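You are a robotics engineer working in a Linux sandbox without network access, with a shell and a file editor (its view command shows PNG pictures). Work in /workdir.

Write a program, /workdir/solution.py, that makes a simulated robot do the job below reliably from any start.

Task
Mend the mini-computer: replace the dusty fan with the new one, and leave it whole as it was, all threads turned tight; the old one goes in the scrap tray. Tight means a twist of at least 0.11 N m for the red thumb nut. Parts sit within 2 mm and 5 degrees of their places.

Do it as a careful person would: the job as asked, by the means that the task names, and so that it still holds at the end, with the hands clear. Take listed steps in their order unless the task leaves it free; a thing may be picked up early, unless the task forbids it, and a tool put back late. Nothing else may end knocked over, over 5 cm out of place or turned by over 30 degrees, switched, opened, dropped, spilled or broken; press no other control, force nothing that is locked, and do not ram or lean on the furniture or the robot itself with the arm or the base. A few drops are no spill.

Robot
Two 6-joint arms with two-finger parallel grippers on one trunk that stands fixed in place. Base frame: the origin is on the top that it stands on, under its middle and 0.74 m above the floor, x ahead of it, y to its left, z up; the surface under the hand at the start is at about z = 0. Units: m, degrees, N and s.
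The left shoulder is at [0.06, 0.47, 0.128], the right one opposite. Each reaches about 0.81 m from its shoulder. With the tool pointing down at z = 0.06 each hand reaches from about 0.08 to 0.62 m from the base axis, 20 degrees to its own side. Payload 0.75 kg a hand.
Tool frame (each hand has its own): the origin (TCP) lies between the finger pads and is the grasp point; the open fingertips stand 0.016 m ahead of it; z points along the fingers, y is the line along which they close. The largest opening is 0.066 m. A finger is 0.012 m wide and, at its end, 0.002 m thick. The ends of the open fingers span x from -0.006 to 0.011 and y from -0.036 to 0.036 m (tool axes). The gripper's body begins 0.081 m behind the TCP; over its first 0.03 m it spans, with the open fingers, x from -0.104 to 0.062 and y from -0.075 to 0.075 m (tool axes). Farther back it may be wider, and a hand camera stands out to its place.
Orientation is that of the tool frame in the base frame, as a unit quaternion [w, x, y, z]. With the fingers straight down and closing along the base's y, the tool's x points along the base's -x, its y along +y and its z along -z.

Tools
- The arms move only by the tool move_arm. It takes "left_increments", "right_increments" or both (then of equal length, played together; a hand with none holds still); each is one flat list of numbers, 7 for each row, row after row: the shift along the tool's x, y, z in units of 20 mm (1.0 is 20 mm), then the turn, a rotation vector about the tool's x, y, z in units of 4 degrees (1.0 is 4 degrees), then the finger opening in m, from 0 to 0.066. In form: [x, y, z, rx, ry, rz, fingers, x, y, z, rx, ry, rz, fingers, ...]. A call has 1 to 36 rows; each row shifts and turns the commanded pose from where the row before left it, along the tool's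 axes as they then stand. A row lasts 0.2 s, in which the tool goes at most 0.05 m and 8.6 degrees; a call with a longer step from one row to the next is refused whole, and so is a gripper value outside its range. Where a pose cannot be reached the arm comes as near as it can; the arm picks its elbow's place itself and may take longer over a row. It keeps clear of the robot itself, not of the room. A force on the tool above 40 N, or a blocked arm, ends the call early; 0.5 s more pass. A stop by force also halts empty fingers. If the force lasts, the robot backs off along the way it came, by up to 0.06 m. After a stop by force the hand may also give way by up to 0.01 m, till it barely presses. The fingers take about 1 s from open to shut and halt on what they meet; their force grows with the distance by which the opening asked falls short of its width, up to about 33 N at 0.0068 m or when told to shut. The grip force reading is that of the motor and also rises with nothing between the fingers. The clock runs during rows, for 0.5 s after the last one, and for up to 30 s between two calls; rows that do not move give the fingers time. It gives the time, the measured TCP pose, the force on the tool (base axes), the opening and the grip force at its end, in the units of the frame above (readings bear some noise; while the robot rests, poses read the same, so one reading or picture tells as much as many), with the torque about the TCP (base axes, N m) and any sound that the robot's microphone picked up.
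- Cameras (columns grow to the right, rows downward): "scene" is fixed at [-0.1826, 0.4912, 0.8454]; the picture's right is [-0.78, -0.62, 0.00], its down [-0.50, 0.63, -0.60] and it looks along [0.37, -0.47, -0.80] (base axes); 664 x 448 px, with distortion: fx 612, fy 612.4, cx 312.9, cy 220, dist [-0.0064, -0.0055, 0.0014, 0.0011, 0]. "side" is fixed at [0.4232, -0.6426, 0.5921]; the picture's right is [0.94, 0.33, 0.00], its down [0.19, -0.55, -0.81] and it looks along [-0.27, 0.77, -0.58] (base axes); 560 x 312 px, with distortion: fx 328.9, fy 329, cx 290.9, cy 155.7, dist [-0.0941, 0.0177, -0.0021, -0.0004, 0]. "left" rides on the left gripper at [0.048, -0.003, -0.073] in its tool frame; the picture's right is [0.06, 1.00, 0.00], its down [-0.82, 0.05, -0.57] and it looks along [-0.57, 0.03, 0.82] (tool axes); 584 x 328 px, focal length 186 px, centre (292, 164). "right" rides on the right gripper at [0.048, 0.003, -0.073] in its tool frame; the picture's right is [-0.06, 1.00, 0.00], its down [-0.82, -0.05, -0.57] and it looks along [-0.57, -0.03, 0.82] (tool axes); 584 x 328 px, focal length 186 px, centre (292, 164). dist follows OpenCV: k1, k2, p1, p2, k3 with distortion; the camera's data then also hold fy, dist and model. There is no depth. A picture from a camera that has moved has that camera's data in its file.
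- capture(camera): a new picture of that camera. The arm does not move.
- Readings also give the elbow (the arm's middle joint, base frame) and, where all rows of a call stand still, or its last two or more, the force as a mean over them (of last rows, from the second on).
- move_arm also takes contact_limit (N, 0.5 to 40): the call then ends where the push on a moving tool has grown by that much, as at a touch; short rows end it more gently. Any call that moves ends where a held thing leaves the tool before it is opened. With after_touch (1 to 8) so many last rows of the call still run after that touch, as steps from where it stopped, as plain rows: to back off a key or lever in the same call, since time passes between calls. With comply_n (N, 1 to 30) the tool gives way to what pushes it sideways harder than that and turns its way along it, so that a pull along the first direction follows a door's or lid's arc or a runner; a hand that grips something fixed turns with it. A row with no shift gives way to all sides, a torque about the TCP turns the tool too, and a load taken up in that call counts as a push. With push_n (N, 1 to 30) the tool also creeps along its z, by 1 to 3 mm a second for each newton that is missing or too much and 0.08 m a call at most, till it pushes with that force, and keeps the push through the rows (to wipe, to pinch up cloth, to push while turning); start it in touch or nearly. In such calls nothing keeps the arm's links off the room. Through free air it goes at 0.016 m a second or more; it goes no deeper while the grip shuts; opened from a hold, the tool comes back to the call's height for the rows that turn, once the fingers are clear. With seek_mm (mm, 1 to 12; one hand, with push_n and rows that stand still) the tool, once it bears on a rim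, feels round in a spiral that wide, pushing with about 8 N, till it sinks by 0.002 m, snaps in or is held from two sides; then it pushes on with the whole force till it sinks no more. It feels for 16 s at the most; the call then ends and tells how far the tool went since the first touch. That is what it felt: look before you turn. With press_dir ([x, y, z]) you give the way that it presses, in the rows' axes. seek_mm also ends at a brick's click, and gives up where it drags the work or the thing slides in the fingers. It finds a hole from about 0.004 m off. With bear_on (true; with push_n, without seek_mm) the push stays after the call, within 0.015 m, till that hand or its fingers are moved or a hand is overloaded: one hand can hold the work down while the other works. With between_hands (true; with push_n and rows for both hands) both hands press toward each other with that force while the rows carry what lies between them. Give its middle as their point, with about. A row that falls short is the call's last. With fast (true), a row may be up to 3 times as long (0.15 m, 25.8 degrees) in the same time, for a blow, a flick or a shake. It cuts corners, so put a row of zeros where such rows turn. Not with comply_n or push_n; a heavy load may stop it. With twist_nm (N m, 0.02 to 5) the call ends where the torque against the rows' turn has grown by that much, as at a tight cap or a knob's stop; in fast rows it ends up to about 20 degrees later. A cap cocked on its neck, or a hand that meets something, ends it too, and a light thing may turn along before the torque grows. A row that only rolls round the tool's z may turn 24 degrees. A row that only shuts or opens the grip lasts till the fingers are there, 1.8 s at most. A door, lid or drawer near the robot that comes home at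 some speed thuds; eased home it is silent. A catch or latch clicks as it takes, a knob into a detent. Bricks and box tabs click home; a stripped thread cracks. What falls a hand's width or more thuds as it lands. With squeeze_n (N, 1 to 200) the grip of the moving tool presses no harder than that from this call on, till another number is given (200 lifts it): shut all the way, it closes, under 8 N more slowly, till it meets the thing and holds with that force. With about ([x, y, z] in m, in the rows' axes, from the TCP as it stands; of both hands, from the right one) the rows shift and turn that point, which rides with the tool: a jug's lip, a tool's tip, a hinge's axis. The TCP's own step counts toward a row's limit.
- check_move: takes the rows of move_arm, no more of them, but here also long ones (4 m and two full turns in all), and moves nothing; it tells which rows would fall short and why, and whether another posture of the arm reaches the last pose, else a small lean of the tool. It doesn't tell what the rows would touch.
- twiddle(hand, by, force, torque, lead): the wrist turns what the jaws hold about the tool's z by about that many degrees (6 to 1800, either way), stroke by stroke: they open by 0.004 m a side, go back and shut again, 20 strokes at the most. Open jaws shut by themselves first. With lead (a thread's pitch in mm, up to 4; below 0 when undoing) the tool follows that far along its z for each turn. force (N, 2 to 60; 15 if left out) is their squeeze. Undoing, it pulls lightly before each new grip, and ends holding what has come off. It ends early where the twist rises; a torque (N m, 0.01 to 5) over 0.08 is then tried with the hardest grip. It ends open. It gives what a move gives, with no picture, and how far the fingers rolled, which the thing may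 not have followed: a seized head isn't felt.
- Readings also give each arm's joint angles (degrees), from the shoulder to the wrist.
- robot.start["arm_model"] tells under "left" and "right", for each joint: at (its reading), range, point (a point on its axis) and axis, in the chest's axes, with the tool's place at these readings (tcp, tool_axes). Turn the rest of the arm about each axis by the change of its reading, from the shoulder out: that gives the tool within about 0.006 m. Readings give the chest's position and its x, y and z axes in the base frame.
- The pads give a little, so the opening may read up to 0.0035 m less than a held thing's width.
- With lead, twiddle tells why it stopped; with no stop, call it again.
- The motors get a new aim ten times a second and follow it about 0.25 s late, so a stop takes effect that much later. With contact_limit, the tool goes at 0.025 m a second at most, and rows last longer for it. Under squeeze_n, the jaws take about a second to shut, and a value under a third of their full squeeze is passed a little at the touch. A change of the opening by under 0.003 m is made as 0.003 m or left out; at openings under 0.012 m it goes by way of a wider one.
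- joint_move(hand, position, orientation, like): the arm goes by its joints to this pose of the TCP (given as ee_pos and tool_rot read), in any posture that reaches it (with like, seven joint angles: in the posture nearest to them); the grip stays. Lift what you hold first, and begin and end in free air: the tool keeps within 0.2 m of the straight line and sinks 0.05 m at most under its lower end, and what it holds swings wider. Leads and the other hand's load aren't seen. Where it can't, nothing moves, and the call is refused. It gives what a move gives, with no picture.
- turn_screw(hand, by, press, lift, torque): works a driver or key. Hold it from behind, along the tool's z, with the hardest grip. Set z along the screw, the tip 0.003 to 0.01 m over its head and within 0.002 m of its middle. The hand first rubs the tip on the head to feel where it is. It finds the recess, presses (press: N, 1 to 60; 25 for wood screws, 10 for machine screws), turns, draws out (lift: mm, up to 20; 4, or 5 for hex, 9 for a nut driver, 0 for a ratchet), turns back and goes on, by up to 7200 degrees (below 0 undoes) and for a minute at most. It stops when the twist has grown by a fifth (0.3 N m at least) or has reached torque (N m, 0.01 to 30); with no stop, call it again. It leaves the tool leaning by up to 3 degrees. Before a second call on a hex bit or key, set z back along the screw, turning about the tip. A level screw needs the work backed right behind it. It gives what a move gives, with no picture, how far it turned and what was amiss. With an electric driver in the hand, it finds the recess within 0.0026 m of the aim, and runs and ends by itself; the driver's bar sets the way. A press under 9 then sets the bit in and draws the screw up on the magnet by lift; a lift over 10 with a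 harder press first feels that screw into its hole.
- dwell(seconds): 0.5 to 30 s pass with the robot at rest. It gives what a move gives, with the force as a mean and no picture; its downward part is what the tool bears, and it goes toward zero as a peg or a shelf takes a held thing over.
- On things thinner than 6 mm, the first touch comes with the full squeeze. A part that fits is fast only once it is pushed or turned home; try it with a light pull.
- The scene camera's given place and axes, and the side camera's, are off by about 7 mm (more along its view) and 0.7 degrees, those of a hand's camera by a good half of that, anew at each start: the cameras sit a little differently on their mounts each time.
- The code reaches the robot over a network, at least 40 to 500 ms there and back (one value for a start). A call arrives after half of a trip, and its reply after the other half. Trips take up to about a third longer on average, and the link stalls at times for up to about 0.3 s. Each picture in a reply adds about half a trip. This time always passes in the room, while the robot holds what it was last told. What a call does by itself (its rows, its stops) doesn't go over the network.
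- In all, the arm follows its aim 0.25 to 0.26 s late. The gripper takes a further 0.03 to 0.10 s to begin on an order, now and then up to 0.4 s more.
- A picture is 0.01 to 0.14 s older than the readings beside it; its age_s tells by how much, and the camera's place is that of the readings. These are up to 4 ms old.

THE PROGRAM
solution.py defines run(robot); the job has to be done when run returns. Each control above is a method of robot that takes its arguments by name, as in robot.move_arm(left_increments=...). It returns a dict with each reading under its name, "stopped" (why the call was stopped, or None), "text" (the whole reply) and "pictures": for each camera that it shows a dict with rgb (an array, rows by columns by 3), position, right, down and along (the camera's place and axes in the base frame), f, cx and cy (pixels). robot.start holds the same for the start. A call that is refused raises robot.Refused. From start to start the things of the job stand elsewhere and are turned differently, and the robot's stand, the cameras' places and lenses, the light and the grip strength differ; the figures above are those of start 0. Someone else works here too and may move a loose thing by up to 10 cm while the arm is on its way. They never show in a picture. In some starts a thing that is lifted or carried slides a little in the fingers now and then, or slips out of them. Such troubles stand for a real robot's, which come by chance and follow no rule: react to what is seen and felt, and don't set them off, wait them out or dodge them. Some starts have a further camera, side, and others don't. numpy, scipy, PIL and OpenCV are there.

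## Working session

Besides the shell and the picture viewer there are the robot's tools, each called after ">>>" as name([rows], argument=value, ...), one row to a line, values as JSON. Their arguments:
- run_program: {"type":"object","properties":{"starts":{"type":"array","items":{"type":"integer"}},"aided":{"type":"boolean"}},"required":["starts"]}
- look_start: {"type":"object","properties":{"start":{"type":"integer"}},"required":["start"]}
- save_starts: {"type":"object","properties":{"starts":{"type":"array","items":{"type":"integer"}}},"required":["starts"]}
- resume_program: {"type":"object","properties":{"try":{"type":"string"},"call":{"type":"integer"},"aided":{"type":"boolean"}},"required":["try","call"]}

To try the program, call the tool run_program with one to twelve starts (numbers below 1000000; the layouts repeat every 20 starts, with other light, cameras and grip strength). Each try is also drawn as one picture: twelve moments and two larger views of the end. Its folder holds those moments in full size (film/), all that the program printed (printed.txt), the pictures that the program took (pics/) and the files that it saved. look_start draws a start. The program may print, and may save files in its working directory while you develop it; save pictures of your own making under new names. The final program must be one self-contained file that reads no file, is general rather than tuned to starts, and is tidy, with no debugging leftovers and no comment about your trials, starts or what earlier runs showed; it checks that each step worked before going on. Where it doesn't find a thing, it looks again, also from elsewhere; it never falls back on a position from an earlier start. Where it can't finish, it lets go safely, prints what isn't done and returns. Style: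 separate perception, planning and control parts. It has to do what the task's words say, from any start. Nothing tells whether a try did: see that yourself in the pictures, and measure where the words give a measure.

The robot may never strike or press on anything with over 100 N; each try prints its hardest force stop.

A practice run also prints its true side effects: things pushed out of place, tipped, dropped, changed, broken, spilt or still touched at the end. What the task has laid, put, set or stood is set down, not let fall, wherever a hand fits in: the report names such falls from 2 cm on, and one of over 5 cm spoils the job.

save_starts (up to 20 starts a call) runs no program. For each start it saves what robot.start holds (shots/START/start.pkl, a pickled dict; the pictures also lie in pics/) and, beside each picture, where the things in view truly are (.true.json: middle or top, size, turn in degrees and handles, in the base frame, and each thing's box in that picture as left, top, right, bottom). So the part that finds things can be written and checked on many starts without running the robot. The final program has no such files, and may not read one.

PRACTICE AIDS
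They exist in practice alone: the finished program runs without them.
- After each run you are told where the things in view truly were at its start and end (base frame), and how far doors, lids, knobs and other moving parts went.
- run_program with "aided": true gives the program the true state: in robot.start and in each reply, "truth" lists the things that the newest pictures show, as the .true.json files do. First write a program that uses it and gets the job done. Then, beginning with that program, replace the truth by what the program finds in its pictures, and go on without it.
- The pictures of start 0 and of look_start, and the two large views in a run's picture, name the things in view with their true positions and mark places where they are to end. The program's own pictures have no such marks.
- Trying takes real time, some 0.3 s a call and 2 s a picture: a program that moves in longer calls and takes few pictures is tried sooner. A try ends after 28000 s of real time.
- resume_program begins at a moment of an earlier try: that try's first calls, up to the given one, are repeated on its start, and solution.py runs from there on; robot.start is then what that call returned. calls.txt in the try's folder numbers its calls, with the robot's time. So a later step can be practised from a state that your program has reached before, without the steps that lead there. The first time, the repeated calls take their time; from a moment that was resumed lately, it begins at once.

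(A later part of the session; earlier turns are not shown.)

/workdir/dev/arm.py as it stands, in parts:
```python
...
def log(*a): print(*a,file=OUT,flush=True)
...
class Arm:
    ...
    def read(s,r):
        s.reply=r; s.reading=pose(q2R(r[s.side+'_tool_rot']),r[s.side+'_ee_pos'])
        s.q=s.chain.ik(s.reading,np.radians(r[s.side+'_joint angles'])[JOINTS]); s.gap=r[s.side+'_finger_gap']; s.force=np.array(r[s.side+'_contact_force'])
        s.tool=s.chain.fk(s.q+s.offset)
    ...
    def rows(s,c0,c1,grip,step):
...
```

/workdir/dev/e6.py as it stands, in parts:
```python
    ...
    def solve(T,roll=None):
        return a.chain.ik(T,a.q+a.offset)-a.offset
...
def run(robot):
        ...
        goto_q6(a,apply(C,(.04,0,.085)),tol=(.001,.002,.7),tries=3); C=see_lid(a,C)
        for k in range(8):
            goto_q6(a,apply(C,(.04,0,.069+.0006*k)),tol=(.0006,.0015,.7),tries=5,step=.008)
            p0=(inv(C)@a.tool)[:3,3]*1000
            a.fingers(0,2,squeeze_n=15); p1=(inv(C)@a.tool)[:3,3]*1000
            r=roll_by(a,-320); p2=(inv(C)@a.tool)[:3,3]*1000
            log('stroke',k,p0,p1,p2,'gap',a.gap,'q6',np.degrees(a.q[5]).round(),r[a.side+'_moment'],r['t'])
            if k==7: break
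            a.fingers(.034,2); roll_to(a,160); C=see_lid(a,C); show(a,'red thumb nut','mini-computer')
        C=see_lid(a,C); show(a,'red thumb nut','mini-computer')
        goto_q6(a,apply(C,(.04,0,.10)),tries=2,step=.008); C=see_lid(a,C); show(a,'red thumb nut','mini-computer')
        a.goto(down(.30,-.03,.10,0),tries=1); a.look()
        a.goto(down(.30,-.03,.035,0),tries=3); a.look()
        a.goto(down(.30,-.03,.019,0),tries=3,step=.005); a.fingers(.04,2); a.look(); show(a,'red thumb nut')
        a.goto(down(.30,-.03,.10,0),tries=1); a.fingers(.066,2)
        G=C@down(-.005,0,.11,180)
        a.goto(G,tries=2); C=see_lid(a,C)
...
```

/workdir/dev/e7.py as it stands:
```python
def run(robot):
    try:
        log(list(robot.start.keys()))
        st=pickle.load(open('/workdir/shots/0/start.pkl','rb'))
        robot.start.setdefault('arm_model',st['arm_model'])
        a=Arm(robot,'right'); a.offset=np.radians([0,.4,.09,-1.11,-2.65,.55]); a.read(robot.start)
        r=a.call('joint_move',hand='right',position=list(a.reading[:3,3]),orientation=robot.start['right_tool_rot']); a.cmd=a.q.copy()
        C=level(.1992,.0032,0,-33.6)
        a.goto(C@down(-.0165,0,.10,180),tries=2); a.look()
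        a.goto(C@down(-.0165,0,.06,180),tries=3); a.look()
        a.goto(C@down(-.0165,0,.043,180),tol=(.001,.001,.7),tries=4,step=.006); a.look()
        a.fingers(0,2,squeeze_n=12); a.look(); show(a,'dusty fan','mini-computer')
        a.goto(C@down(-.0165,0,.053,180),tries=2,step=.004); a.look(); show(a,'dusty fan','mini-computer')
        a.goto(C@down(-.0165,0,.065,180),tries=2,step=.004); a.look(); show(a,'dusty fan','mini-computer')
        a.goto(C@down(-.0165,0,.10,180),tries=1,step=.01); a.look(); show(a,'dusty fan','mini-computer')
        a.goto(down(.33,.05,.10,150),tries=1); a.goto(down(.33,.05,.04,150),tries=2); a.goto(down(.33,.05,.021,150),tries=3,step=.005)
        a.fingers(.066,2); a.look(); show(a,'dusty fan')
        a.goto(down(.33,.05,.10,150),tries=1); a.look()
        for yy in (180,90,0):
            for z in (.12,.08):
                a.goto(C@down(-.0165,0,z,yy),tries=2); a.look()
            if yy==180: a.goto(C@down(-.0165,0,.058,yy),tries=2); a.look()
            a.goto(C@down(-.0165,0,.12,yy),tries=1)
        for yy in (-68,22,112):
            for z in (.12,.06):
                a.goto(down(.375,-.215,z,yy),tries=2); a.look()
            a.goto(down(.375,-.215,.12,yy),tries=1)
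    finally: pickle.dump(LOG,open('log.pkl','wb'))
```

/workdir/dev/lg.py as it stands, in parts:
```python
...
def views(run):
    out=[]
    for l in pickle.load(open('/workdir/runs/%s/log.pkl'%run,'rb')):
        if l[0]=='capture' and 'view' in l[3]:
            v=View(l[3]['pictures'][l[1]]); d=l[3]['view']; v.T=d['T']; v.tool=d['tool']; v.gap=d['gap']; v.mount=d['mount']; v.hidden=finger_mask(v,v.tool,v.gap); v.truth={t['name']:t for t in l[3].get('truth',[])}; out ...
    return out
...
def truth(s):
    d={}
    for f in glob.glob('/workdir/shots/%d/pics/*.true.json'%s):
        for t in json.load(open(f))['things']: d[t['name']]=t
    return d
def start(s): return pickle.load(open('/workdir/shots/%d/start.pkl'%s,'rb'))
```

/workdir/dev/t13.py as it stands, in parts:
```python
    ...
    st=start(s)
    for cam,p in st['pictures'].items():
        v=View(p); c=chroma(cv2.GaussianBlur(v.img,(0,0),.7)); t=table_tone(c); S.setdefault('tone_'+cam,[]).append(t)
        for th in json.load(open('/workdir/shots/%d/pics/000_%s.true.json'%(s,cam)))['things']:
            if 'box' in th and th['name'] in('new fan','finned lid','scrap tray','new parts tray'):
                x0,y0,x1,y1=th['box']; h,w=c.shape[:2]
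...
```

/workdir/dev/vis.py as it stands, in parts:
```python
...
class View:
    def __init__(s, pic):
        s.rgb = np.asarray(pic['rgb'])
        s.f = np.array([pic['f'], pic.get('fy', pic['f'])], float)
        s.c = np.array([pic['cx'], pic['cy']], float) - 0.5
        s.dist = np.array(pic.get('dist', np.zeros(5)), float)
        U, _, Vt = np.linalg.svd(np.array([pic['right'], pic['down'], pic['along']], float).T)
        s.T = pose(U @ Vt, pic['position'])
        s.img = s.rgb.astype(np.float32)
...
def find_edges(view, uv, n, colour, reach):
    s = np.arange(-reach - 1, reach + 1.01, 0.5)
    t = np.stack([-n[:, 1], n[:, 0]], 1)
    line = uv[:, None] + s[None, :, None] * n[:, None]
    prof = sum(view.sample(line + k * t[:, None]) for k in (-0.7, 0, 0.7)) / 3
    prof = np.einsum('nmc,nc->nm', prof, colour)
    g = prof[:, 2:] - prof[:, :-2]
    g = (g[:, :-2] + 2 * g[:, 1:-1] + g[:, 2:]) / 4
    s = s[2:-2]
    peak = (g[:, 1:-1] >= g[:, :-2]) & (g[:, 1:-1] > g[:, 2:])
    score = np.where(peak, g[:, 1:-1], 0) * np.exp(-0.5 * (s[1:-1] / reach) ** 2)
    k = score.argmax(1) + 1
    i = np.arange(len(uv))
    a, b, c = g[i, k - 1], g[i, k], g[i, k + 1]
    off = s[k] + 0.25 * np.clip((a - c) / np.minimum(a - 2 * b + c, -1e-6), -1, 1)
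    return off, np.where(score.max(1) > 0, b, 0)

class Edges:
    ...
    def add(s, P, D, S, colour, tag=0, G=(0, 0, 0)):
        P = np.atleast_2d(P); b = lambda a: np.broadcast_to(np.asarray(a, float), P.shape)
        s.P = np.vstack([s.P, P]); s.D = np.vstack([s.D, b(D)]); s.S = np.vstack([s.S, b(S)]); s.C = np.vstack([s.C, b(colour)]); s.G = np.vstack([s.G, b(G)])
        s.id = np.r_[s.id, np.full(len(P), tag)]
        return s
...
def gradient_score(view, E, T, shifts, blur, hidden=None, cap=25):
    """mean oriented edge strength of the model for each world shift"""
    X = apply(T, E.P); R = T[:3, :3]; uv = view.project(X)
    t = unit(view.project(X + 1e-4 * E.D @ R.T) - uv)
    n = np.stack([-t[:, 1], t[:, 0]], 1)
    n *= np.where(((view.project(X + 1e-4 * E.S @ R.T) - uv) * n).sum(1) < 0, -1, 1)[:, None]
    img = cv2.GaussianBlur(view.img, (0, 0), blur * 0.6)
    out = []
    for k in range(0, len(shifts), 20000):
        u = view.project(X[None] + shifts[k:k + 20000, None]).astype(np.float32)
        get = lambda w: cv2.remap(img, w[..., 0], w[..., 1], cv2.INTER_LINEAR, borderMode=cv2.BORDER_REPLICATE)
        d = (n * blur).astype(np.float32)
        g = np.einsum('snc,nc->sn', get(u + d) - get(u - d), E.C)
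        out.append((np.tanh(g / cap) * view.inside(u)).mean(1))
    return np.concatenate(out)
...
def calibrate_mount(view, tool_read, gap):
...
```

View /workdir/pics/z.png

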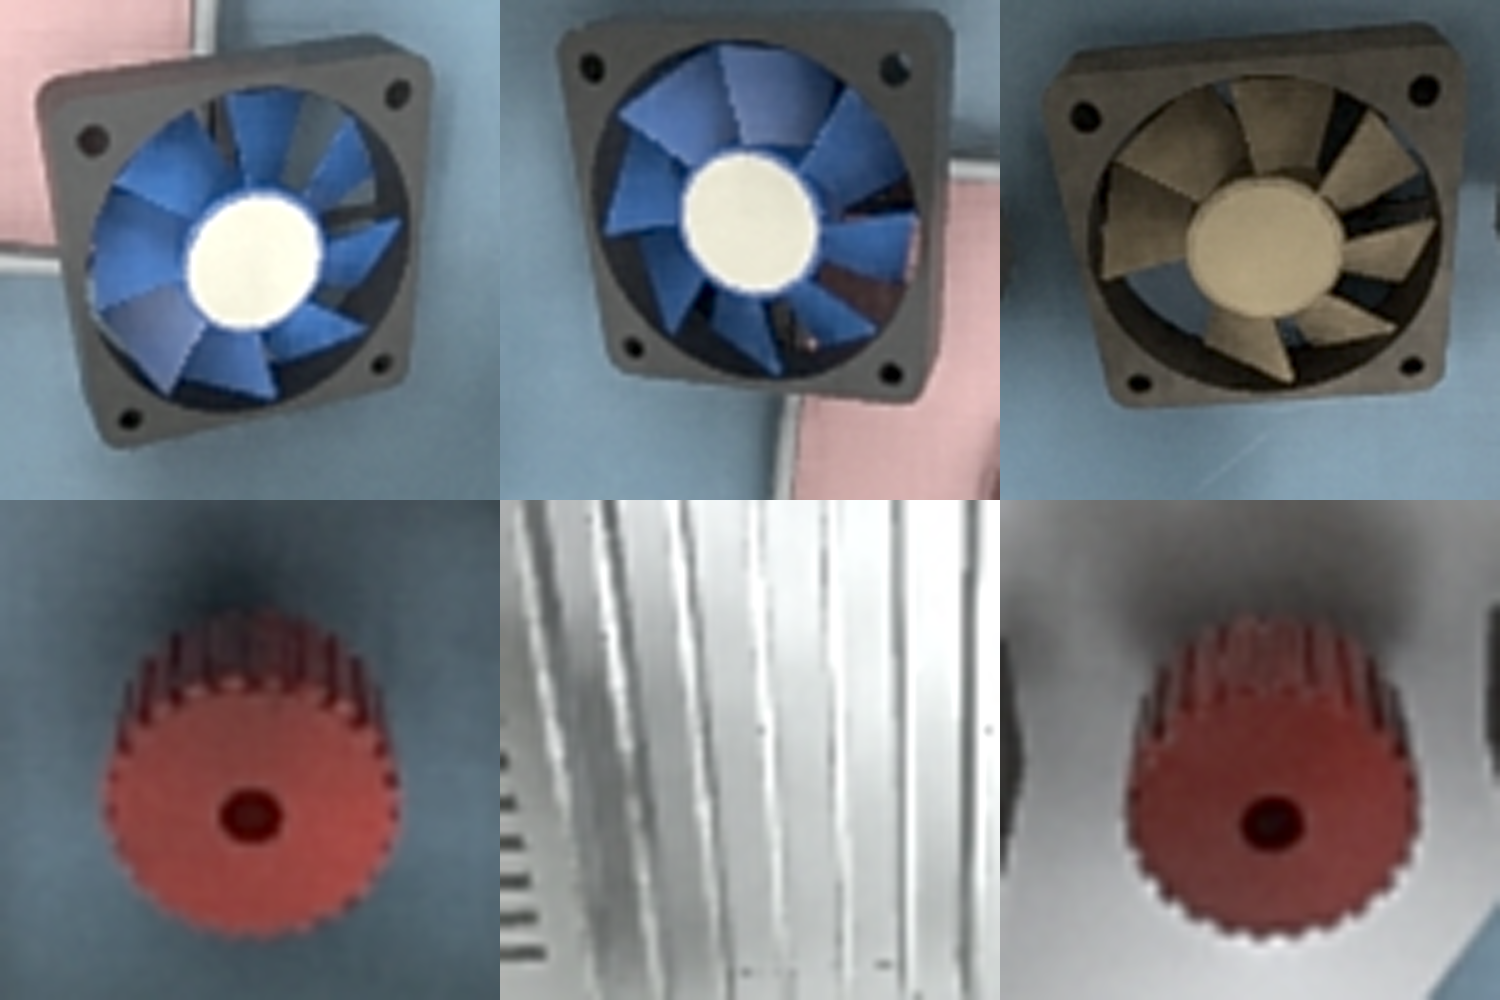

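```bash
mkdir -p /workdir/src; cd /workdir/src; cat > a_geometry.py <<'EOF'
"""Mend the mini-computer: nut off, lid off, dusty fan to the scrap tray, new fan in, lid on, nut tight.

Parts of this file: geometry, perception, planning, control, and the job that ties them together.
Lengths are in metres. Angles are in degrees, except joint angles, which are in radians.
"""
import copy
import math
from collections import namedtuple

import cv2
import numpy as np
from scipy.spatial.transform import Rotation

MM = 0.001

# ---------------------------------------------------------------------------------------------------------------------
# Geometry
# ---------------------------------------------------------------------------------------------------------------------

X, Y, Z = np.eye(3)


def pose(rotation=None, position=(0, 0, 0)):
    result = np.eye(4)
    if rotation is not None:
        result[:3, :3] = rotation
    result[:3, 3] = position
    return result


def rotation_by(vector):
    """The rotation matrix of a rotation vector in radians."""
    return cv2.Rodrigues(np.asarray(vector, float))[0]


def rotation_vector(frame):
    return Rotation.from_matrix(frame[:3, :3]).as_rotvec()


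def nearest_rotation(axes):
    left, _, right = np.linalg.svd(np.array(axes, float).T)
    return left @ right


def level(x=0.0, y=0.0, z=0.0, yaw=0.0):
    return pose(rotation_by(Z * math.radians(yaw)), (x, y, z))


def pointing_down(x=0.0, y=0.0, z=0.0, yaw=0.0):
    """A tool pose with the fingers straight down and the hand camera looking along the yaw."""
    return level(x, y, z, yaw) @ np.diag([-1.0, 1.0, -1.0, 1.0])


def inverse(frame):
    return pose(frame[:3, :3].T, -frame[:3, :3].T @ frame[:3, 3])


def carry(frame, points):
    return np.asarray(points, float) @ frame[:3, :3].T + frame[:3, 3]


def raised(frame, height):
    return level(z=height) @ frame


def yaw_of(frame):
    return math.degrees(math.atan2(frame[1, 0], frame[0, 0]))


def tilt_of(frame):
    return math.degrees(math.acos(min(1.0, abs(frame[2, 2]))))


def levelled(frame, height):
    return level(frame[0, 3], frame[1, 3], height, yaw_of(frame))


def offset_between(goal, frame):
    """The shift and the turn (radians) that take a frame to its goal, as six numbers."""
    return np.r_[goal[:3, 3] - frame[:3, 3], rotation_vector(goal @ inverse(frame))]


def apart(first, second):
    """How far two frames lie apart, seen from above."""
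    return float(np.linalg.norm((first - second)[:2, 3]))


def unit(vectors):
    return vectors / np.maximum(np.linalg.norm(vectors, axis=-1, keepdims=True), 1e-12)


def grid(*axes):
    return np.stack(np.meshgrid(*axes, indexing="ij"), -1).reshape(-1, len(axes))


def spread(half, step):
    count = int(half / step + 1e-6)
    return step * np.arange(-count, count + 1)


def ring(radius, count):
    angles = np.arange(count) * 2 * math.pi / count
    return radius * np.stack([np.cos(angles), np.sin(angles), 0 * angles], 1)


EOF
cat > b_perception.py <<'EOF'
# ---------------------------------------------------------------------------------------------------------------------
# Perception: pictures
# ---------------------------------------------------------------------------------------------------------------------

# Tests on log(red / green), log(blue / green) and brightness.
COLOURS = {
    "table": lambda r, b, lit: (b - r > 0.17) & (b > -0.01) & (b < 0.3) & (r < -0.1) & (lit > 40),
    "grey": lambda r, b, lit: (abs(r) < 0.13) & (abs(b) < 0.13) & (lit > 45),
    "white": lambda r, b, lit: (abs(r) < 0.16) & (abs(b) < 0.2) & (lit > 135),
    "red": lambda r, b, lit: (r > 0.42) & (b > -0.25),
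    "pink": lambda r, b, lit: (r > 0.12) & (r < 0.46) & (abs(b) < 0.16) & (lit > 70),
    "blue": lambda r, b, lit: (b > 0.3) & (r < 0.0),
    "green": lambda r, b, lit: (r < -0.07) & (b < -0.05),
    "tan": lambda r, b, lit: (r > 0.0) & (r < 0.35) & (b < -0.1),
}

# Weights on red, green, blue and colourfulness: what rises across an edge.
LIGHT = np.array([0.3, 0.55, 0.15, 0.0])
VIVID = np.array([0.3, 0.55, 0.15, 1.0])
WARM = np.array([1.0, 0.0, -0.5, 0.0])
COOL = np.array([-0.5, 0.0, 1.0, 0.0])
REDDISH = np.array([1.0, -1.0, 0.0, 0.0])
BLUISH = np.array([0.0, -1.0, 1.0, 0.0])
GREENISH = np.array([-1.0, 2.0, -1.0, 0.0])


class View:
    """A picture with its camera, and a mask of the pixels that the hand or its load hides."""

    def __init__(self, picture):
        rgb = np.asarray(picture["rgb"], np.float32)
        self.image = np.dstack([rgb, rgb.max(2) - rgb.min(2)])
        self.hidden = np.zeros(rgb.shape[:2], np.uint8)
        self.focal = np.array([picture["f"], picture.get("fy", picture["f"])], float)
        self.centre = np.array([picture["cx"], picture["cy"]], float) - 0.5
        self.distortion = np.array(picture.get("dist", np.zeros(5)), float)
        self.camera = pose(nearest_rotation([picture["right"], picture["down"], picture["along"]]), picture["position"])

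    def placed(self, camera):
        """The same picture with the camera given in another frame."""
        other = copy.copy(self)
        other.camera = camera
        return other

    def project(self, points):
        local = carry(inverse(self.camera), points)
        x, y = np.moveaxis(local[..., :2] / np.maximum(local[..., 2:], MM), -1, 0)
        if self.distortion.any():
            k1, k2, p1, p2, k3 = self.distortion
            r2 = np.minimum(x * x + y * y, 2.0)
            gain = 1 + r2 * (k1 + r2 * (k2 + r2 * k3))
            x, y = (x * gain + 2 * p1 * x * y + p2 * (r2 + 2 * x * x),
                    y * gain + 2 * p2 * x * y + p1 * (r2 + 2 * y * y))
        return np.stack([x, y], -1) * self.focal + self.centre

    def sample(self, pixels, image=None):
        return cv2.remap(self.image if image is None else image, pixels.astype(np.float32), None, cv2.INTER_LINEAR,
                         borderMode=cv2.BORDER_REPLICATE)

    def shows(self, pixels):
        limit = np.array(self.hidden.shape[::-1]) - 3
        index = np.clip(pixels, 0, limit).round().astype(int)
        return ((pixels > 2) & (pixels < limit)).all(-1) & (self.hidden[index[..., 1], index[..., 0]] == 0)

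    def hide(self, pixels, margin=2):
        outline = cv2.convexHull(np.clip(pixels, -5000, 5000).round().astype(np.int32))
        cv2.fillConvexPoly(self.hidden, outline, 1)
        cv2.polylines(self.hidden, [outline], True, 1, 2 * margin + 1)

    def colour_maps(self, xs, ys, height):
        """For a level grid of points: which of them show, and which have each colour."""
        pixels = self.project(grid(xs, ys, [height]).reshape(len(xs), len(ys), 3))
        rgb = self.sample(pixels, cv2.GaussianBlur(self.image, (0, 0), 0.6))
        red, green, blue = np.moveaxis(np.log(rgb[..., :3] + 8), -1, 0)
        shown = self.shows(pixels)
        return shown, {name: test(red - green, blue - green, rgb @ LIGHT) & shown for name, test in COLOURS.items()}


# ---------------------------------------------------------------------------------------------------------------------
# Perception: what the things look like
# ---------------------------------------------------------------------------------------------------------------------

Edges = namedtuple("Edges", "point along rising facing weights fine")


def pick(edges, chosen):
    return Edges(*(column[chosen] for column in edges))


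class Shape:
    """The look of a thing, built from millimetres; its origin lies under its middle.

    Coloured patches in its top plane say roughly where it is; its edges then give the exact pose.
    """

    def __init__(self, name, size, top, symmetry):
        self.name, self.size, self.top, self.symmetry = name, np.array(size) * MM, top * MM, symmetry
        self.rows, self.patches, self.blocks = [], [], []

    def edge(self, points, along, rising, weights, facing=(0, 0, 0), fine=False):
        """Edge points; the weighted colour rises toward `rising`, and they show from the `facing` side only."""
        count = len(points)
        columns = [np.broadcast_to(np.asarray(c, float), (count, np.shape(c)[-1]))
                   for c in (points * MM, along, rising, facing, weights)]
        self.rows.append(columns + [np.full(count, fine)])

    def line(self, start, end, count, rising, weights, **how):
        start, end = np.array(start, float), np.array(end, float)
        self.edge(start + (np.arange(count)[:, None] + 0.5) / count * (end - start), unit(end - start), rising,
                  weights, **how)

    def rectangle(self, middle, half, count, weights, outward=1, facing=0, corner=4, fine=False):
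        for normal in (X, Y, -X, -Y):
            along = np.cross(Z, normal)
            centre, reach = middle + normal * (abs(normal[:2]) @ half), along * (abs(along[:2]) @ half - corner)
            self.line(centre - reach, centre + reach, count, outward * normal, weights, facing=facing * normal,
                      fine=fine)

    def circle(self, middle, radius, count, weights, outward=1, facing=0, fine=False):
        normal = ring(1, count)
        self.edge(middle + radius * normal, np.cross(Z, normal), outward * normal, weights, facing * normal, fine)

    def patch(self, colours, points):
        self.patches.append((colours.split(), np.array(points, float)[:, :2] * MM))

    def block(self, low, high):
        """A part of the thing that hides the edges behind it."""
        self.blocks.append((np.array(low) * MM, np.array(high) * MM))

    def corners(self, frame):
        return carry(frame, grid((-0.5, 0.5), (-0.5, 0.5), (0, 1)) * self.size)

    def edges_from(self, eye):
        edges = Edges(*map(np.concatenate, zip(*self.rows)))
        sight = edges.point - eye + 1e-9
        clear = (edges.facing * sight).sum(1) <= 0
        for low, high in self.blocks:
            first, second = (low - eye) / sight, (high - eye) / sight
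            enter, leave = np.minimum(first, second).max(1), np.maximum(first, second).min(1)
            clear &= (enter > leave) | (enter > 0.995)
        return pick(edges, clear)


def border(half_x, half_y):
    """Points round a rectangle."""
    return np.vstack([grid((-half_x, half_x), spread(half_y, 10)), grid(spread(half_x, 10), (-half_y, half_y))])


def lid_shape(with_nut):
    shape = Shape("lid", (130, 116, 37), top=23, symmetry=360)
    shape.rectangle((0, 0, 23), (65, 58), 24, WARM, outward=-1, corner=5)
    for x, side in grid(np.arange(-52, 9, 5), (1, -1)):
        for way in (1, -1):
            shape.line((x + way, 29 * side, 23), (x + way, 49 * side, 23), 3, way * X, LIGHT, fine=True)
            shape.edge(np.array([[x, (39 + 11 * way) * side, 23]]), X, way * side * Y, LIGHT, fine=True)
    shape.block((-58, -23, 23), (14, 23, 38))
    shape.patch("grey", np.vstack([border(60, 54), grid((22, 58), spread(50, 10))]))
    shape.patch("table", border(78, 71))
    if with_nut:
        shape.block((29, -11, 23), (51, 11, 40))
        shape.patch("red", ring(6, 8) + (40, 0, 0))
    else:
        shape.circle((40, 0, 23), 2.8, 12, LIGHT, fine=True)
    return shape


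def case_shape():
    shape = Shape("open case", (130, 116, 30), top=12, symmetry=360)
    shape.rectangle((0, 0, 10.6), (60, 53), 20, VIVID, outward=-1, facing=-1)
    shape.rectangle((0, 0, 26), (65, 58), 20, COOL, facing=-1, corner=5)
    shape.rectangle((36, 34, 12.6), (15, 11), 8, BLUISH, outward=-1, corner=2, fine=True)
    shape.rectangle((38, -30, 12.6), (11, 15), 8, GREENISH, corner=2, fine=True)
    shape.block((-42, -26, 0), (10, 26, 36))
    for x, y in grid((-1, 1), (1,)):
        shape.block((62 * x - 2, -58, 0), (62 * x + 2, 58, 30))
        shape.block((-65, 55 * x - 2, 0), (65, 55 * x + 2, 30))
    shape.patch("green", np.vstack([grid(spread(25, 8) - 20, (-42, -34, 34, 42)), grid((20, 30, 50), (-5, 5, 14))]))
    shape.patch("blue table", grid((28, 36, 44), (30, 38)))
    shape.patch("grey", grid((34, 42), (-38, -30, -22)))
    return shape


def fan_shape(name, hub, blades, hub_radius):
    shape = Shape(name, (50, 50, 12), top=12, symmetry=90)
    shape.rectangle((0, 0, 12), (25, 25), 14, VIVID, facing=-1)
    shape.rectangle((0, 0, 0), (25, 25), 14, VIVID, facing=1)
    shape.circle((0, 0, 11.8), hub_radius, 24, LIGHT, outward=-1)
    shape.circle((0, 0, 12), 23.3, 36, LIGHT, facing=-1, fine=True)
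    for x, y in grid((-20, 20), (-20, 20)):
        shape.circle((x, y, 12), 1.8, 8, LIGHT, fine=True)
    shape.patch(hub, np.vstack([ring(2, 3), ring(6, 8)]))
    shape.patch(blades, ring(16, 20))
    shape.patch("table pink green red", ring(43, 28))
    return shape


def nut_shape():
    shape = Shape("thumb nut", (20, 20, 16), top=12, symmetry=0)
    shape.circle((0, 0, 16), 9.8, 48, REDDISH, outward=-1, facing=-1)
    shape.circle((0, 0, 0), 9.8, 24, REDDISH, outward=-1, facing=1)
    shape.circle((0, 0, 16), 2.1, 16, LIGHT, fine=True)
    shape.patch("red", np.vstack([ring(4, 6), ring(7, 10)]))
    shape.patch("table grey pink", ring(22, 20))
    shape.patch("table grey pink green", ring(40, 20))
    return shape


def tray_shape(name, size, colour, symmetry):
    shape = Shape(name, size, top=size[2] / 2, symmetry=symmetry)
    half = np.array(size[:2]) / 2
    shape.rectangle((0, 0, size[2]), half, 20, REDDISH, outward=-1, facing=-1, corner=10)
    shape.rectangle((0, 0, 1), half, 20, REDDISH, outward=-1, facing=1, corner=10)
    shape.patch(colour, border(*(half - 10)))
    shape.patch(colour, border(*(half - 35)))
    shape.patch("table", border(*(half + 10)))
    return shape


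CLOSED_LID, LID, CASE, NUT = lid_shape(with_nut=True), lid_shape(with_nut=False), case_shape(), nut_shape()
NEW_FAN = fan_shape("new fan", "white", "blue", 10.0)
OLD_FAN = fan_shape("dusty fan", "tan", "tan", 10.5)
SCRAP_TRAY = tray_shape("scrap tray", (140, 120, 28), "red", 180)
PARTS_TRAY = tray_shape("parts tray", (120, 120, 10), "pink", 90)

# One finger in tool axes, with the jaws shut: its sharp edges with the side of the background, and its two solid parts.
FINGER_EDGES = [((3.4, 0, 15.9), (-3.9, -0.3, 16.2), 6, Z), ((-2.6, -0.3, 12.8), (-24.3, -6.25, -47.4), 30, -X),
                ((8.6, -2.3, 14.8), (17.5, -22.3, -30.2), 30, X), ((10.1, -6.35, -43.2), (17.1, -7.1, -50.6), 12, -X),
                ((18.0, -7.6, -55.6), (7.6, -7.6, -55.6), 12, Z), ((19.2, -4.5, -39.0), (26.6, -10.45, -46.4), 10, X)]
FINGER_PARTS = [[(-33, -9, -70), (-3.8, 0, 16.4), (5.2, 0, 16.2), (8.3, -1.7, 16.2), (17.5, -22.3, -30.2),
                 (0, -30, -60)],
                [(19.2, -4.5, -39), (26.6, -10.5, -46.4), (30, -45, -47), (-10, -45, -70), (-10, -9, -66)]]


def finger_shape(gap):
    shape = Shape("fingers", (0, 0, 0), top=0, symmetry=360)
    for side in (1, -1):
        for start, end, count, rising in FINGER_EDGES:
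            start, end = (np.array([start, end]) - Y * gap / MM / 2) * (1, side, 1)
            shape.line(start, end, count, rising, LIGHT)
    return shape


# ---------------------------------------------------------------------------------------------------------------------
# Perception: finding things
# ---------------------------------------------------------------------------------------------------------------------

Sighting = namedtuple("Sighting", "frame share count")
Slack = namedtuple("Slack", "shift turn")
NOTHING = Sighting(None, 0.0, 0)


def visible_edges(view, shape, frame):
    return shape.edges_from(carry(inverse(frame), view.camera[:3, 3]))


def edge_pixels(view, edges, frame):
    """Where the edge points fall in the picture, and their normals toward the rising side."""
    pixels = view.project(carry(frame, edges.point))
    along = unit(view.project(carry(frame, edges.point + 1e-4 * edges.along)) - pixels)
    normals = along[:, ::-1] * (-1, 1)
    rising = view.project(carry(frame, edges.point + 1e-4 * edges.rising)) - pixels
    return pixels, normals * np.where((rising * normals).sum(1) < 0, -1, 1)[:, None]


def nearest_steps(view, pixels, normals, weights, reach):
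    """The strongest rise of colour within some pixels along each normal: its place, and whether there is one."""
    steps = spread(reach + 1.0, 0.5)
    line = pixels[:, None] + steps[None, :, None] * normals[:, None]
    sideways = (normals[:, ::-1] * (-0.7, 0.7))[:, None]
    profile = np.einsum("nmc,nc->nm", sum(view.sample(line + k * sideways) for k in (-1, 0, 1)) / 3, weights)
    slope = profile[:, 2:] - profile[:, :-2]
    slope = (slope[:, :-2] + 2 * slope[:, 1:-1] + slope[:, 2:]) / 4
    before, here, after, steps = slope[:, :-2], slope[:, 1:-1], slope[:, 2:], steps[3:-3]
    merit = np.where((here >= before) & (here > after), here, 0) * np.exp(-0.5 * (steps / reach) ** 2)
    best = np.arange(len(pixels)), merit.argmax(1)
    bend = np.minimum(before[best] - 2 * here[best] + after[best], -1e-6)
    offsets = steps[best[1]] + 0.25 * np.clip((before[best] - after[best]) / bend, -1, 1)
    return pixels + offsets[:, None] * normals, merit[best] > 4


def fit_edges(view, shape, prior, slack, start=None, reaches=(5, 3, 2, 1.5), pivot=None):
    """Move a shape, within some slack of its prior pose, till its edges lie on those of the picture."""
    pivot = carry(prior, shape.top * Z) if pivot is None else pivot
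    stiffness = np.diag(np.r_[np.broadcast_to(slack.shift, 3), np.radians(np.broadcast_to(slack.turn, 3))] ** -2.0)
    frame = prior if start is None else start
    change = frame @ inverse(prior)
    state = np.r_[carry(change, pivot) - pivot, rotation_vector(change)]
    for reach in reaches:
        edges = visible_edges(view, shape, frame)
        if reach > 3:
            edges = pick(edges, ~edges.fine)
        if len(edges.point) < 8:
            return NOTHING
        pixels, normals = edge_pixels(view, edges, frame)
        shown = view.shows(pixels)
        targets, found = nearest_steps(view, pixels, normals, edges.weights, reach)
        for step in range(5):
            points = carry(frame, edges.point)
            pixels = view.project(points)
            misses = ((targets - pixels) * normals).sum(1)
            slopes = np.stack([((view.project(points + d) - pixels) * normals).sum(1) for d in np.eye(3) * 1e-5], 1)
            jacobian = np.c_[slopes, np.cross(points - pivot - state[:3], slopes)] * 1e5
            trust = 4 * (shown & found) / (1 + (misses / max(0.4, 0.5 * reach / (1 + step))) ** 2) ** 2
            state = state + np.linalg.solve(jacobian.T * trust @ jacobian + stiffness,
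                                            jacobian.T @ (trust * misses) - stiffness @ state)
            turn = rotation_by(state[3:])
            frame = pose(turn, pivot + state[:3] - turn @ pivot) @ prior
    count = int((shown & found & (abs(misses) < 0.8)).sum())
    return Sighting(frame, count / max(shown.sum(), 0.4 * len(shown)), count)


def best_shift(view, shape, frame, shifts, blur):
    """Of many shifts of a shape, the one that puts its bold edges on the most contrast: (contrast, frame)."""
    edges = visible_edges(view, shape, frame)
    edges = pick(edges, ~edges.fine)
    edges = pick(edges, slice(None, None, 1 + len(edges.point) // 110))
    across = blur * edge_pixels(view, edges, frame)[1]
    image = cv2.GaussianBlur(view.image, (0, 0), 0.6 * blur)
    pixels = view.project(carry(frame, edges.point) + shifts[:, None])
    rises = np.einsum("snc,nc->sn", view.sample(pixels + across, image) - view.sample(pixels - across, image),
                      edges.weights)
    scores = (np.tanh(rises / 25) * view.shows(pixels)).mean(1)
    return scores.max(), pose(None, shifts[scores.argmax()]) @ frame


def colour_candidates(view, shape, around, radius, least=0.45, most=3):
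    """Level poses near a frame at which the shape's patches have their colours, as (merit, frame), best first."""
    cell = 2 * MM if shape.size[0] < 0.06 else 4 * MM
    rim = 1 + int(max(np.linalg.norm(points, axis=1).max() for _, points in shape.patches) / cell + 0.5)
    steps = spread(radius + rim * cell, cell)
    xs, ys = around[0, 3] + steps, around[1, 3] + steps
    shown, maps = view.colour_maps(xs, ys, around[2, 3] + shape.top)
    layers = [(sum(maps[name] for name in names) > 0) + np.float32(0.35) * ~shown for names, _ in shape.patches]
    yaws = np.arange(0, shape.symmetry, 7.5) if shape.size[0] > 0.06 else [0.0]
    merits = np.ones((len(yaws),) + shown.shape, np.float32)
    for merit, yaw in zip(merits, yaws):
        for layer, (_, points) in zip(layers, shape.patches):
            kernel = np.zeros((2 * rim + 1,) * 2, np.float32)
            np.add.at(kernel, tuple((points @ level(yaw=yaw)[:2, :2].T / cell).round().astype(int).T + rim), 1)
            merit *= cv2.filter2D(layer, -1, kernel / len(points), borderType=cv2.BORDER_CONSTANT).clip(0)
    merits = merits ** (1 / len(layers)) * (np.hypot(*np.meshgrid(steps, steps)) <= radius)
    found = []
    while len(found) < most and merits.max() > least:
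        k, i, j = np.unravel_index(merits.argmax(), merits.shape)
        found.append((float(merits[k, i, j]), level(xs[i], ys[j], around[2, 3], yaws[k])))
        alike = abs((np.array(yaws) - yaws[k] + 180) % 360 - 180) < 50
        merits[alike] *= np.hypot(*np.meshgrid(xs - xs[i], ys - ys[j], indexing="ij")) > shape.size[0] / 2
    return found


def fit_roughly_placed(view, shape, guess, slack):
    """The pose of a shape from a guess that may be off by a centimetre, and by any yaw for a fan."""
    turns = np.arange(0, 90, 6) if shape.size[0] < 0.06 and shape.symmetry else spread(8, 4) if shape.symmetry else [0]
    step, sight = shape.size[0] / 40 + MM, unit(guess[:3, 3] - view.camera[:3, 3])
    shifts = grid(spread(4 * step, step), spread(4 * step, step), [0])
    shifts = (shifts[:, None] + spread(0.016, 0.008)[:, None] * sight).reshape(-1, 3)
    ranked = sorted((best_shift(view, shape, guess @ level(yaw=turn), shifts, 2.5) for turn in turns),
                    key=lambda entry: -entry[0])
    best = NOTHING
    for _, frame in ranked[:2]:
        rough = fit_edges(view, shape, frame, slack, reaches=(7, 5, 4)).frame
        for nudge in (0, -2.5 * MM, 2.5 * MM) if rough is not None else ():
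            found = fit_edges(view, shape, frame, slack, rough @ level(x=nudge), (3, 2, 2, 1.5))
            best = found if found.count > best.count else best
    return best


def locate(view, shape, guess, slack, radius):
    """A shape's pose in a picture: where it is thought to be, else wherever it shows within the radius."""
    best = fit_edges(view, shape, guess, slack)
    if best.share < 0.85:
        for start in [guess] + [frame for _, frame in colour_candidates(view, shape, guess, radius)]:
            found = fit_roughly_placed(view, shape, start, slack)
            best = found if found.share > best.share else best
            if best.share > 0.85:
                break
    return best


def camera_mount(view, tool, gap):
    """Where a hand camera truly sits on its tool, from how the open fingers show in its picture."""
    own, fingers, nominal = view.placed(np.eye(4)), finger_shape(gap), inverse(view.camera) @ tool
    shifts = grid(spread(9, 1.2), spread(11, 1.2), spread(16, 1.6)) * MM
    start = best_shift(own, fingers, nominal, shifts, 3)[1]
    found = fit_edges(own, fingers, nominal, Slack(5 * MM, 0.35), start, (6, 4, 3, 2, 2), pivot=np.zeros(3))
    return found._replace(frame=inverse(found.frame))


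def hide_fingers(view, tool, gap):
    for side in (1, -1):
        for part in FINGER_PARTS:
            view.hide(view.project(carry(tool, (np.array(part) * MM - Y * gap / 2) * (1, side, 1))))


EOF
cat > ../dev/nl.py <<'EOF'
import pickle,json,glob,sys,time
exec(open('/workdir/src/a_geometry.py').read()+open('/workdir/src/b_perception.py').read())
np.set_printoptions(precision=2, suppress=True, linewidth=200)
def truth(s):
    d={}
    for f in glob.glob('/workdir/shots/%d/pics/*.true.json'%s):
        for t in json.load(open(f))['things']: d[t['name']]=t
    return d
def start(s): return pickle.load(open('/workdir/shots/%d/start.pkl'%s,'rb'))
def q2R(q): return Rotation.from_quat([q[1], q[2], q[3], q[0]]).as_matrix()
def oldviews(run):
    out=[]
    for l in pickle.load(open('/workdir/runs/%s/log.pkl'%run,'rb')):
        if l[0]=='capture' and 'view' in l[3]:
            v=View(l[3]['pictures'][l[1]]); d=l[3]['view']; v.camera=d['T']; v.tool=d['tool']; v.gap=d['gap']; v.mount=d['mount']; hide_fingers(v,v.tool,v.gap); v.truth={t['name']:t for t in l[3].get('truth',[])}; out.append(v)
    return out
def big(v,sc=3,mask=False):
    im=(255*(v.image[...,2::-1]/255)**.75)
    if mask: im[v.hidden>0]=im[v.hidden>0]*.7+(0,0,60)
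    return cv2.resize(im.astype(np.uint8),None,fx=sc,fy=sc,interpolation=cv2.INTER_CUBIC)
def draw(v,shape,T,im=None,sc=3):
    if im is None: im=big(v,sc)
    E=visible_edges(v,shape,T); px,n=edge_pixels(v,E,T); t,f=nearest_steps(v,px,n,E.weights,1.5); good=f&(abs(((t-px)*n).sum(1))<.8); sh=v.shows(px)
    for u,g,s in zip((px+.5)*sc-.5,good,sh):
        if abs(u).max()<5000 and s: cv2.circle(im,tuple(np.round(u*8).astype(int)),9,(0,255,0) if g else (255,0,255),-1,cv2.LINE_AA,3)
    return im
def crop(im,v,P,r,size,sc=3):
    c=np.round(v.project(np.array(P,float))*sc).astype(int).clip(0,np.array(im.shape[1::-1])); r=int(r*sc)
    return cv2.resize(cv2.copyMakeBorder(im,r,r,r,r,0)[c[1]:c[1]+2*r,c[0]:c[0]+2*r],(size,size),interpolation=cv2.INTER_AREA)
def sheet(ims,n,path='/workdir/pics/z.png'):
    ims=list(ims)
    while len(ims)%n: ims.append(ims[0]*0)
    cv2.imwrite(path,np.vstack([np.hstack(ims[i:i+n]) for i in range(0,len(ims),n)]))
def label(im,t): cv2.putText(im,t,(3,13),0,.45,(0,255,255),1,cv2.LINE_AA); return im
def fmt(T): return 'none' if T is None else '%s %s'%(T[:3,3]*1000,np.degrees(rotation_vector(T)))
EOF
cd ../dev; cat > t15.py <<'EOF'
from nl import *
import vis
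D=[];S=[]
for s in range(0,40):
    st=start(s)
    for side in('left','right'):
        v=View(st['pictures'][side]); tool=pose(q2R(st[side+'_tool_rot']),st[side+'_ee_pos'])
        t=time.time(); f=camera_mount(v,tool,st[side+'_finger_gap']); t=time.time()-t
        m,g=vis.calibrate_mount(vis.View(st['pictures'][side]),tool,st[side+'_finger_gap'])
        D.append(offset_between(f.frame,m)); S.append((f.share,g['share']))
D=np.array(D)*[1e3,1e3,1e3,57.3,57.3,57.3]; print(t,D.mean(0),D.std(0),abs(D).max(0)); print(np.percentile(S,[0,5,20,50],axis=0).T)
V=oldviews('010_start0'); W=oldviews('009_start0')
sheet([big(v,1.3,True) for v in (V[0],V[4],W[13],W[5])],2)
EOF
python3 t15.py
```

```text
0.08743023872375488 [ 0.04 -0.01 -0.03 -0.   -0.02 -0.  ] [0.07 0.08 0.04 0.03 0.03 0.02] [0.21 0.31 0.14 0.13 0.11 0.07]
[[0.88 0.9  0.92 0.94]
 [0.83 0.89 0.91 0.93]]
```

View /workdir/pics/z.png

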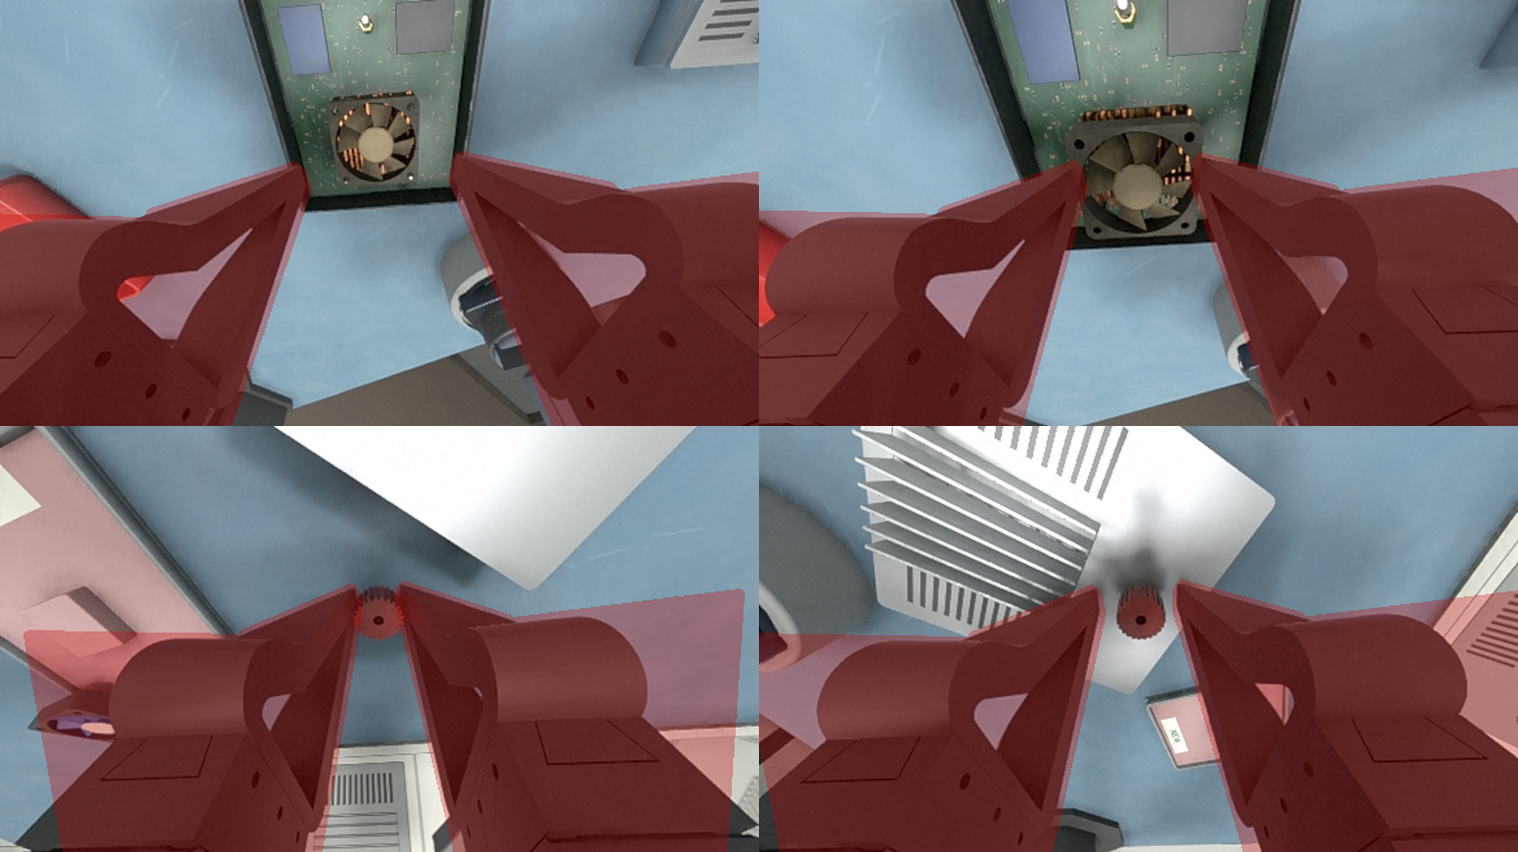

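```bash
cd /workdir/dev; cat > t16.py <<'EOF'
from nl import *
things=((CLOSED_LID,'mini-computer',.027),(NEW_FAN,'new fan',.008),(SCRAP_TRAY,'scrap tray',0),(PARTS_TRAY,'new parts tray',0))
R={}; tt=0
for s in range(40):
    st=start(s); tr={**truth(s%20),**truth(s%20+20)}
    for cam in('scene','side'):
        v=View(st['pictures'][cam])
        for sh,name,z in things:
            t=time.time(); c=colour_candidates(v,sh,level(.22,0,z),.5,least=.2,most=4); tt+=time.time()-t
            T=level(*tr[name]['centre'],tr[name]['yaw'])
            ok=[(m,f) for m,f in c if apart(f,T)<.035]; bad=[m for m,f in c if apart(f,T)>.09]
            dy=(yaw_of(ok[0][1])-yaw_of(T)+sh.symmetry/2)%sh.symmetry-sh.symmetry/2 if ok else 0
            R.setdefault(name,{}).setdefault(cam,[]).append((ok[0][0] if ok else 0,max(bad,default=0),apart(ok[0][1],T) if ok else 0,dy))
print(tt/320)
for n,d in R.items():
    print(n)
    for cam,a in d.items():
        a=np.array(a); print(' ',cam,'true ',' '.join('%2d'%min(99,100*x) for x in a[:,0])); print(' ',cam,'false',' '.join('%2d'%(100*x) for x in a[:,1])); print('    err',a[:,2].max(),abs(a[a[:,0]>.6,3]).max())
EOF
python3 t16.py
```

```text
0.48801452592015265
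mini-computer
  scene true  98 93 99 91 99 93 99 94 90 84 95 87 92 88 97 87 94 93 99 98 96 90 99 96 96 99 99 98 84 90 89 78 80 90 94 97 97 96 99 94
  scene false  0  0  0  0  0  0  0  0  0 71  0  0 79 73  0 73  0  0  0  0  0  0  0  0  0  0  0  0 68 75  0  0 72 71  0  0  0  0  0 78
    err 0.02983286778035259 17.5
  side true  94 90 92 87 99 99 93 88 99 90 62 82 90 80 77 78 97 99 85 80 90 89 91 90 96 91 79 94 94 81 84 97 98 87 92 88 77 62 89 86
  side false  0  0  0  0  0 78 73 66  0  0 61 66  0  0  0 69  0  0  0  0 72  0 73  0  0  0 66 71 71  0  0 70  0 71  0  0 68 64  0  0
    err 0.030886890422960996 164.5
new fan
  scene true  88 98 98 98 81 94 93 98 58 94 93 96 93 97 97 99 97 92 89 98 80 97 98 98 97 94 98 94 91  0 95 92 85 88 86 95 97 98 97 85
  scene false 42 42 41 42 46 41 41 41 42 42 44 36 42 42 41 42 42 42 42 45 42 42 34 42 42 46 41 42 42 42 42 43  0 42 42 47 42 41 41 42
    err 0.027802877548915698 44.0
  side true  95 58 92 98 97 98 29 94 95 73  0 67 83 84 97 54 79 88 96  0 82 77 94 60 89  0 97 96 66 98  0 46 97 90  0 74 99  0 74 60
  side false 41  0 42 42 45 45  0 37 42 42  0  0  0 39 42  0 42 42 42 41 42 42 42  0 42  0 35 42 42 42  0 41 42 30  0 42 42  0  0  0
    err 0.031144823004794847 44.0
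scrap tray
  scene true  80 82 93 88 83 92 78  0 86 85  0 74 84 91 88 85 75  0 91 90 94 73 96 99 86 83 90 89 86 94 84 92 86 95 89 88 84 83 76 83
  scene false  0  0  0  0  0  0  0 41  0  0  0  0  0  0  0  0  0  0  0  0  0  0  0  0  0  0  0  0  0  0  0  0  0  0  0  0  0  0  0  0
    err 0.034481879299133315 89.5
  side true  87 76 90 83 83 49  0 84 85 93  0 81 85 75  0 83 88 53 80  0 91 46 85 90 82 70 52 86 45  0  0 90 46 86 85 79 97 63 84 56
  side false  0  0  0  0  0  0  0  0  0  0 48  0  0  0 41  0  0  0  0  0  0  0  0  0  0  0  0  0 41 41  0  0 41  0  0  0  0  0  0  0
    err 0.034999999999999976 90.0
new parts tray
  scene true  89 92 93 86 91 84 88 91  0 82 82 68 77 84 90 85 93 48 67 66 90 93 93 86 88 72 84 91 44 44 65 83 74 82 90 57 85 66 86 87
  scene false  0  0  0  0  0  0  0  0 40  0  0  0  0  0  0  0  0 41  0  0  0  0  0  0  0  0  0  0 40 41  0  0  0  0  0  0  0 40  0  0
    err 0.02828427124746187 16.0
  side true  88 86 90 86 84 86 45 92 82 35  0 71 49 83 90 44  0 88 89 76  0 90 86 53 92  0 87 92 86 80 60 44 83 64 88 89 94 50 52 92
  side false  0  0  0  0  0  0 34  0  0 40 35  0  0  0  0  0 41  0  0  0 41  0  0  0  0 32  0  0  0  0  0 41  0  0  0  0  0  0  0  0
    err 0.026305892875931835 8.0
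```

```bash
cd /workdir/dev; cat > t17.py <<'EOF'
from nl import *
things=((CLOSED_LID,'mini-computer',.027),(NEW_FAN,'new fan',.008),(SCRAP_TRAY,'scrap tray',0))
R={}; tt=0; ims=[]
for s in range(0,40):
    st=start(s); tr={**truth(s%20),**truth(s%20+20)}
    for cam in('scene','side'):
        v=View(st['pictures'][cam])
        for sh,name,z in things:
            T=level(*tr[name]['centre'],tr[name]['yaw'])
            for m,f in colour_candidates(v,sh,level(.22,0,z),.5,least=.5,most=3):
                t=time.time(); g=fit_roughly_placed(v,sh,f,Slack(.012,(12,12,5) if sh is NEW_FAN else (1,1,5))); tt+=time.time()-t
                dy=(yaw_of(g.frame)-yaw_of(T)+sh.symmetry/2)%sh.symmetry-sh.symmetry/2
                kind='true' if apart(g.frame,T)<.04 and (abs(dy)<10 or sh is NEW_FAN) else 'near' if apart(g.frame,T)<.09 else 'false'
                R.setdefault((name,kind),[]).append((m,g.share))
                if kind=='false' and len(ims)<12: ims.append(label(crop(draw(v,sh,g.frame),v,g.frame[:3,3],70,260),'%d %s %.2f %.2f'%(s,cam,m,g.share)))
print(tt)
for k,a in sorted(R.items()): print(k,len(a),np.percentile(a,[0,5,20,50,95,100],axis=0).T.ravel())
sheet(ims,6)
EOF
python3 t17.py
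```

```text
62.08399963378906
('mini-computer', 'false') 17 [0.63 0.64 0.67 0.69 0.79 0.8  0.11 0.15 0.18 0.22 0.42 0.43]
('mini-computer', 'near') 145 [0.62 0.7  0.74 0.77 0.81 0.84 0.12 0.14 0.16 0.2  0.36 0.59]
('mini-computer', 'true') 78 [0.74 0.78 0.87 0.93 1.   1.   0.4  0.54 0.6  0.8  1.   1.  ]
('new fan', 'near') 3 [0.52 0.52 0.53 0.54 0.56 0.56 0.27 0.27 0.28 0.29 0.38 0.39]
('new fan', 'true') 77 [0.51 0.55 0.75 0.94 0.99 1.   0.31 0.38 0.74 0.85 0.95 0.98]
('scrap tray', 'false') 1 [0.55 0.55 0.55 0.55 0.55 0.55 0.28 0.28 0.28 0.28 0.28 0.28]
('scrap tray', 'near') 154 [0.51 0.57 0.74 0.81 0.9  0.93 0.17 0.22 0.4  0.51 0.71 0.88]
('scrap tray', 'true') 65 [0.52 0.73 0.81 0.84 0.95 1.   0.42 0.53 0.74 0.91 1.   1.  ]
```

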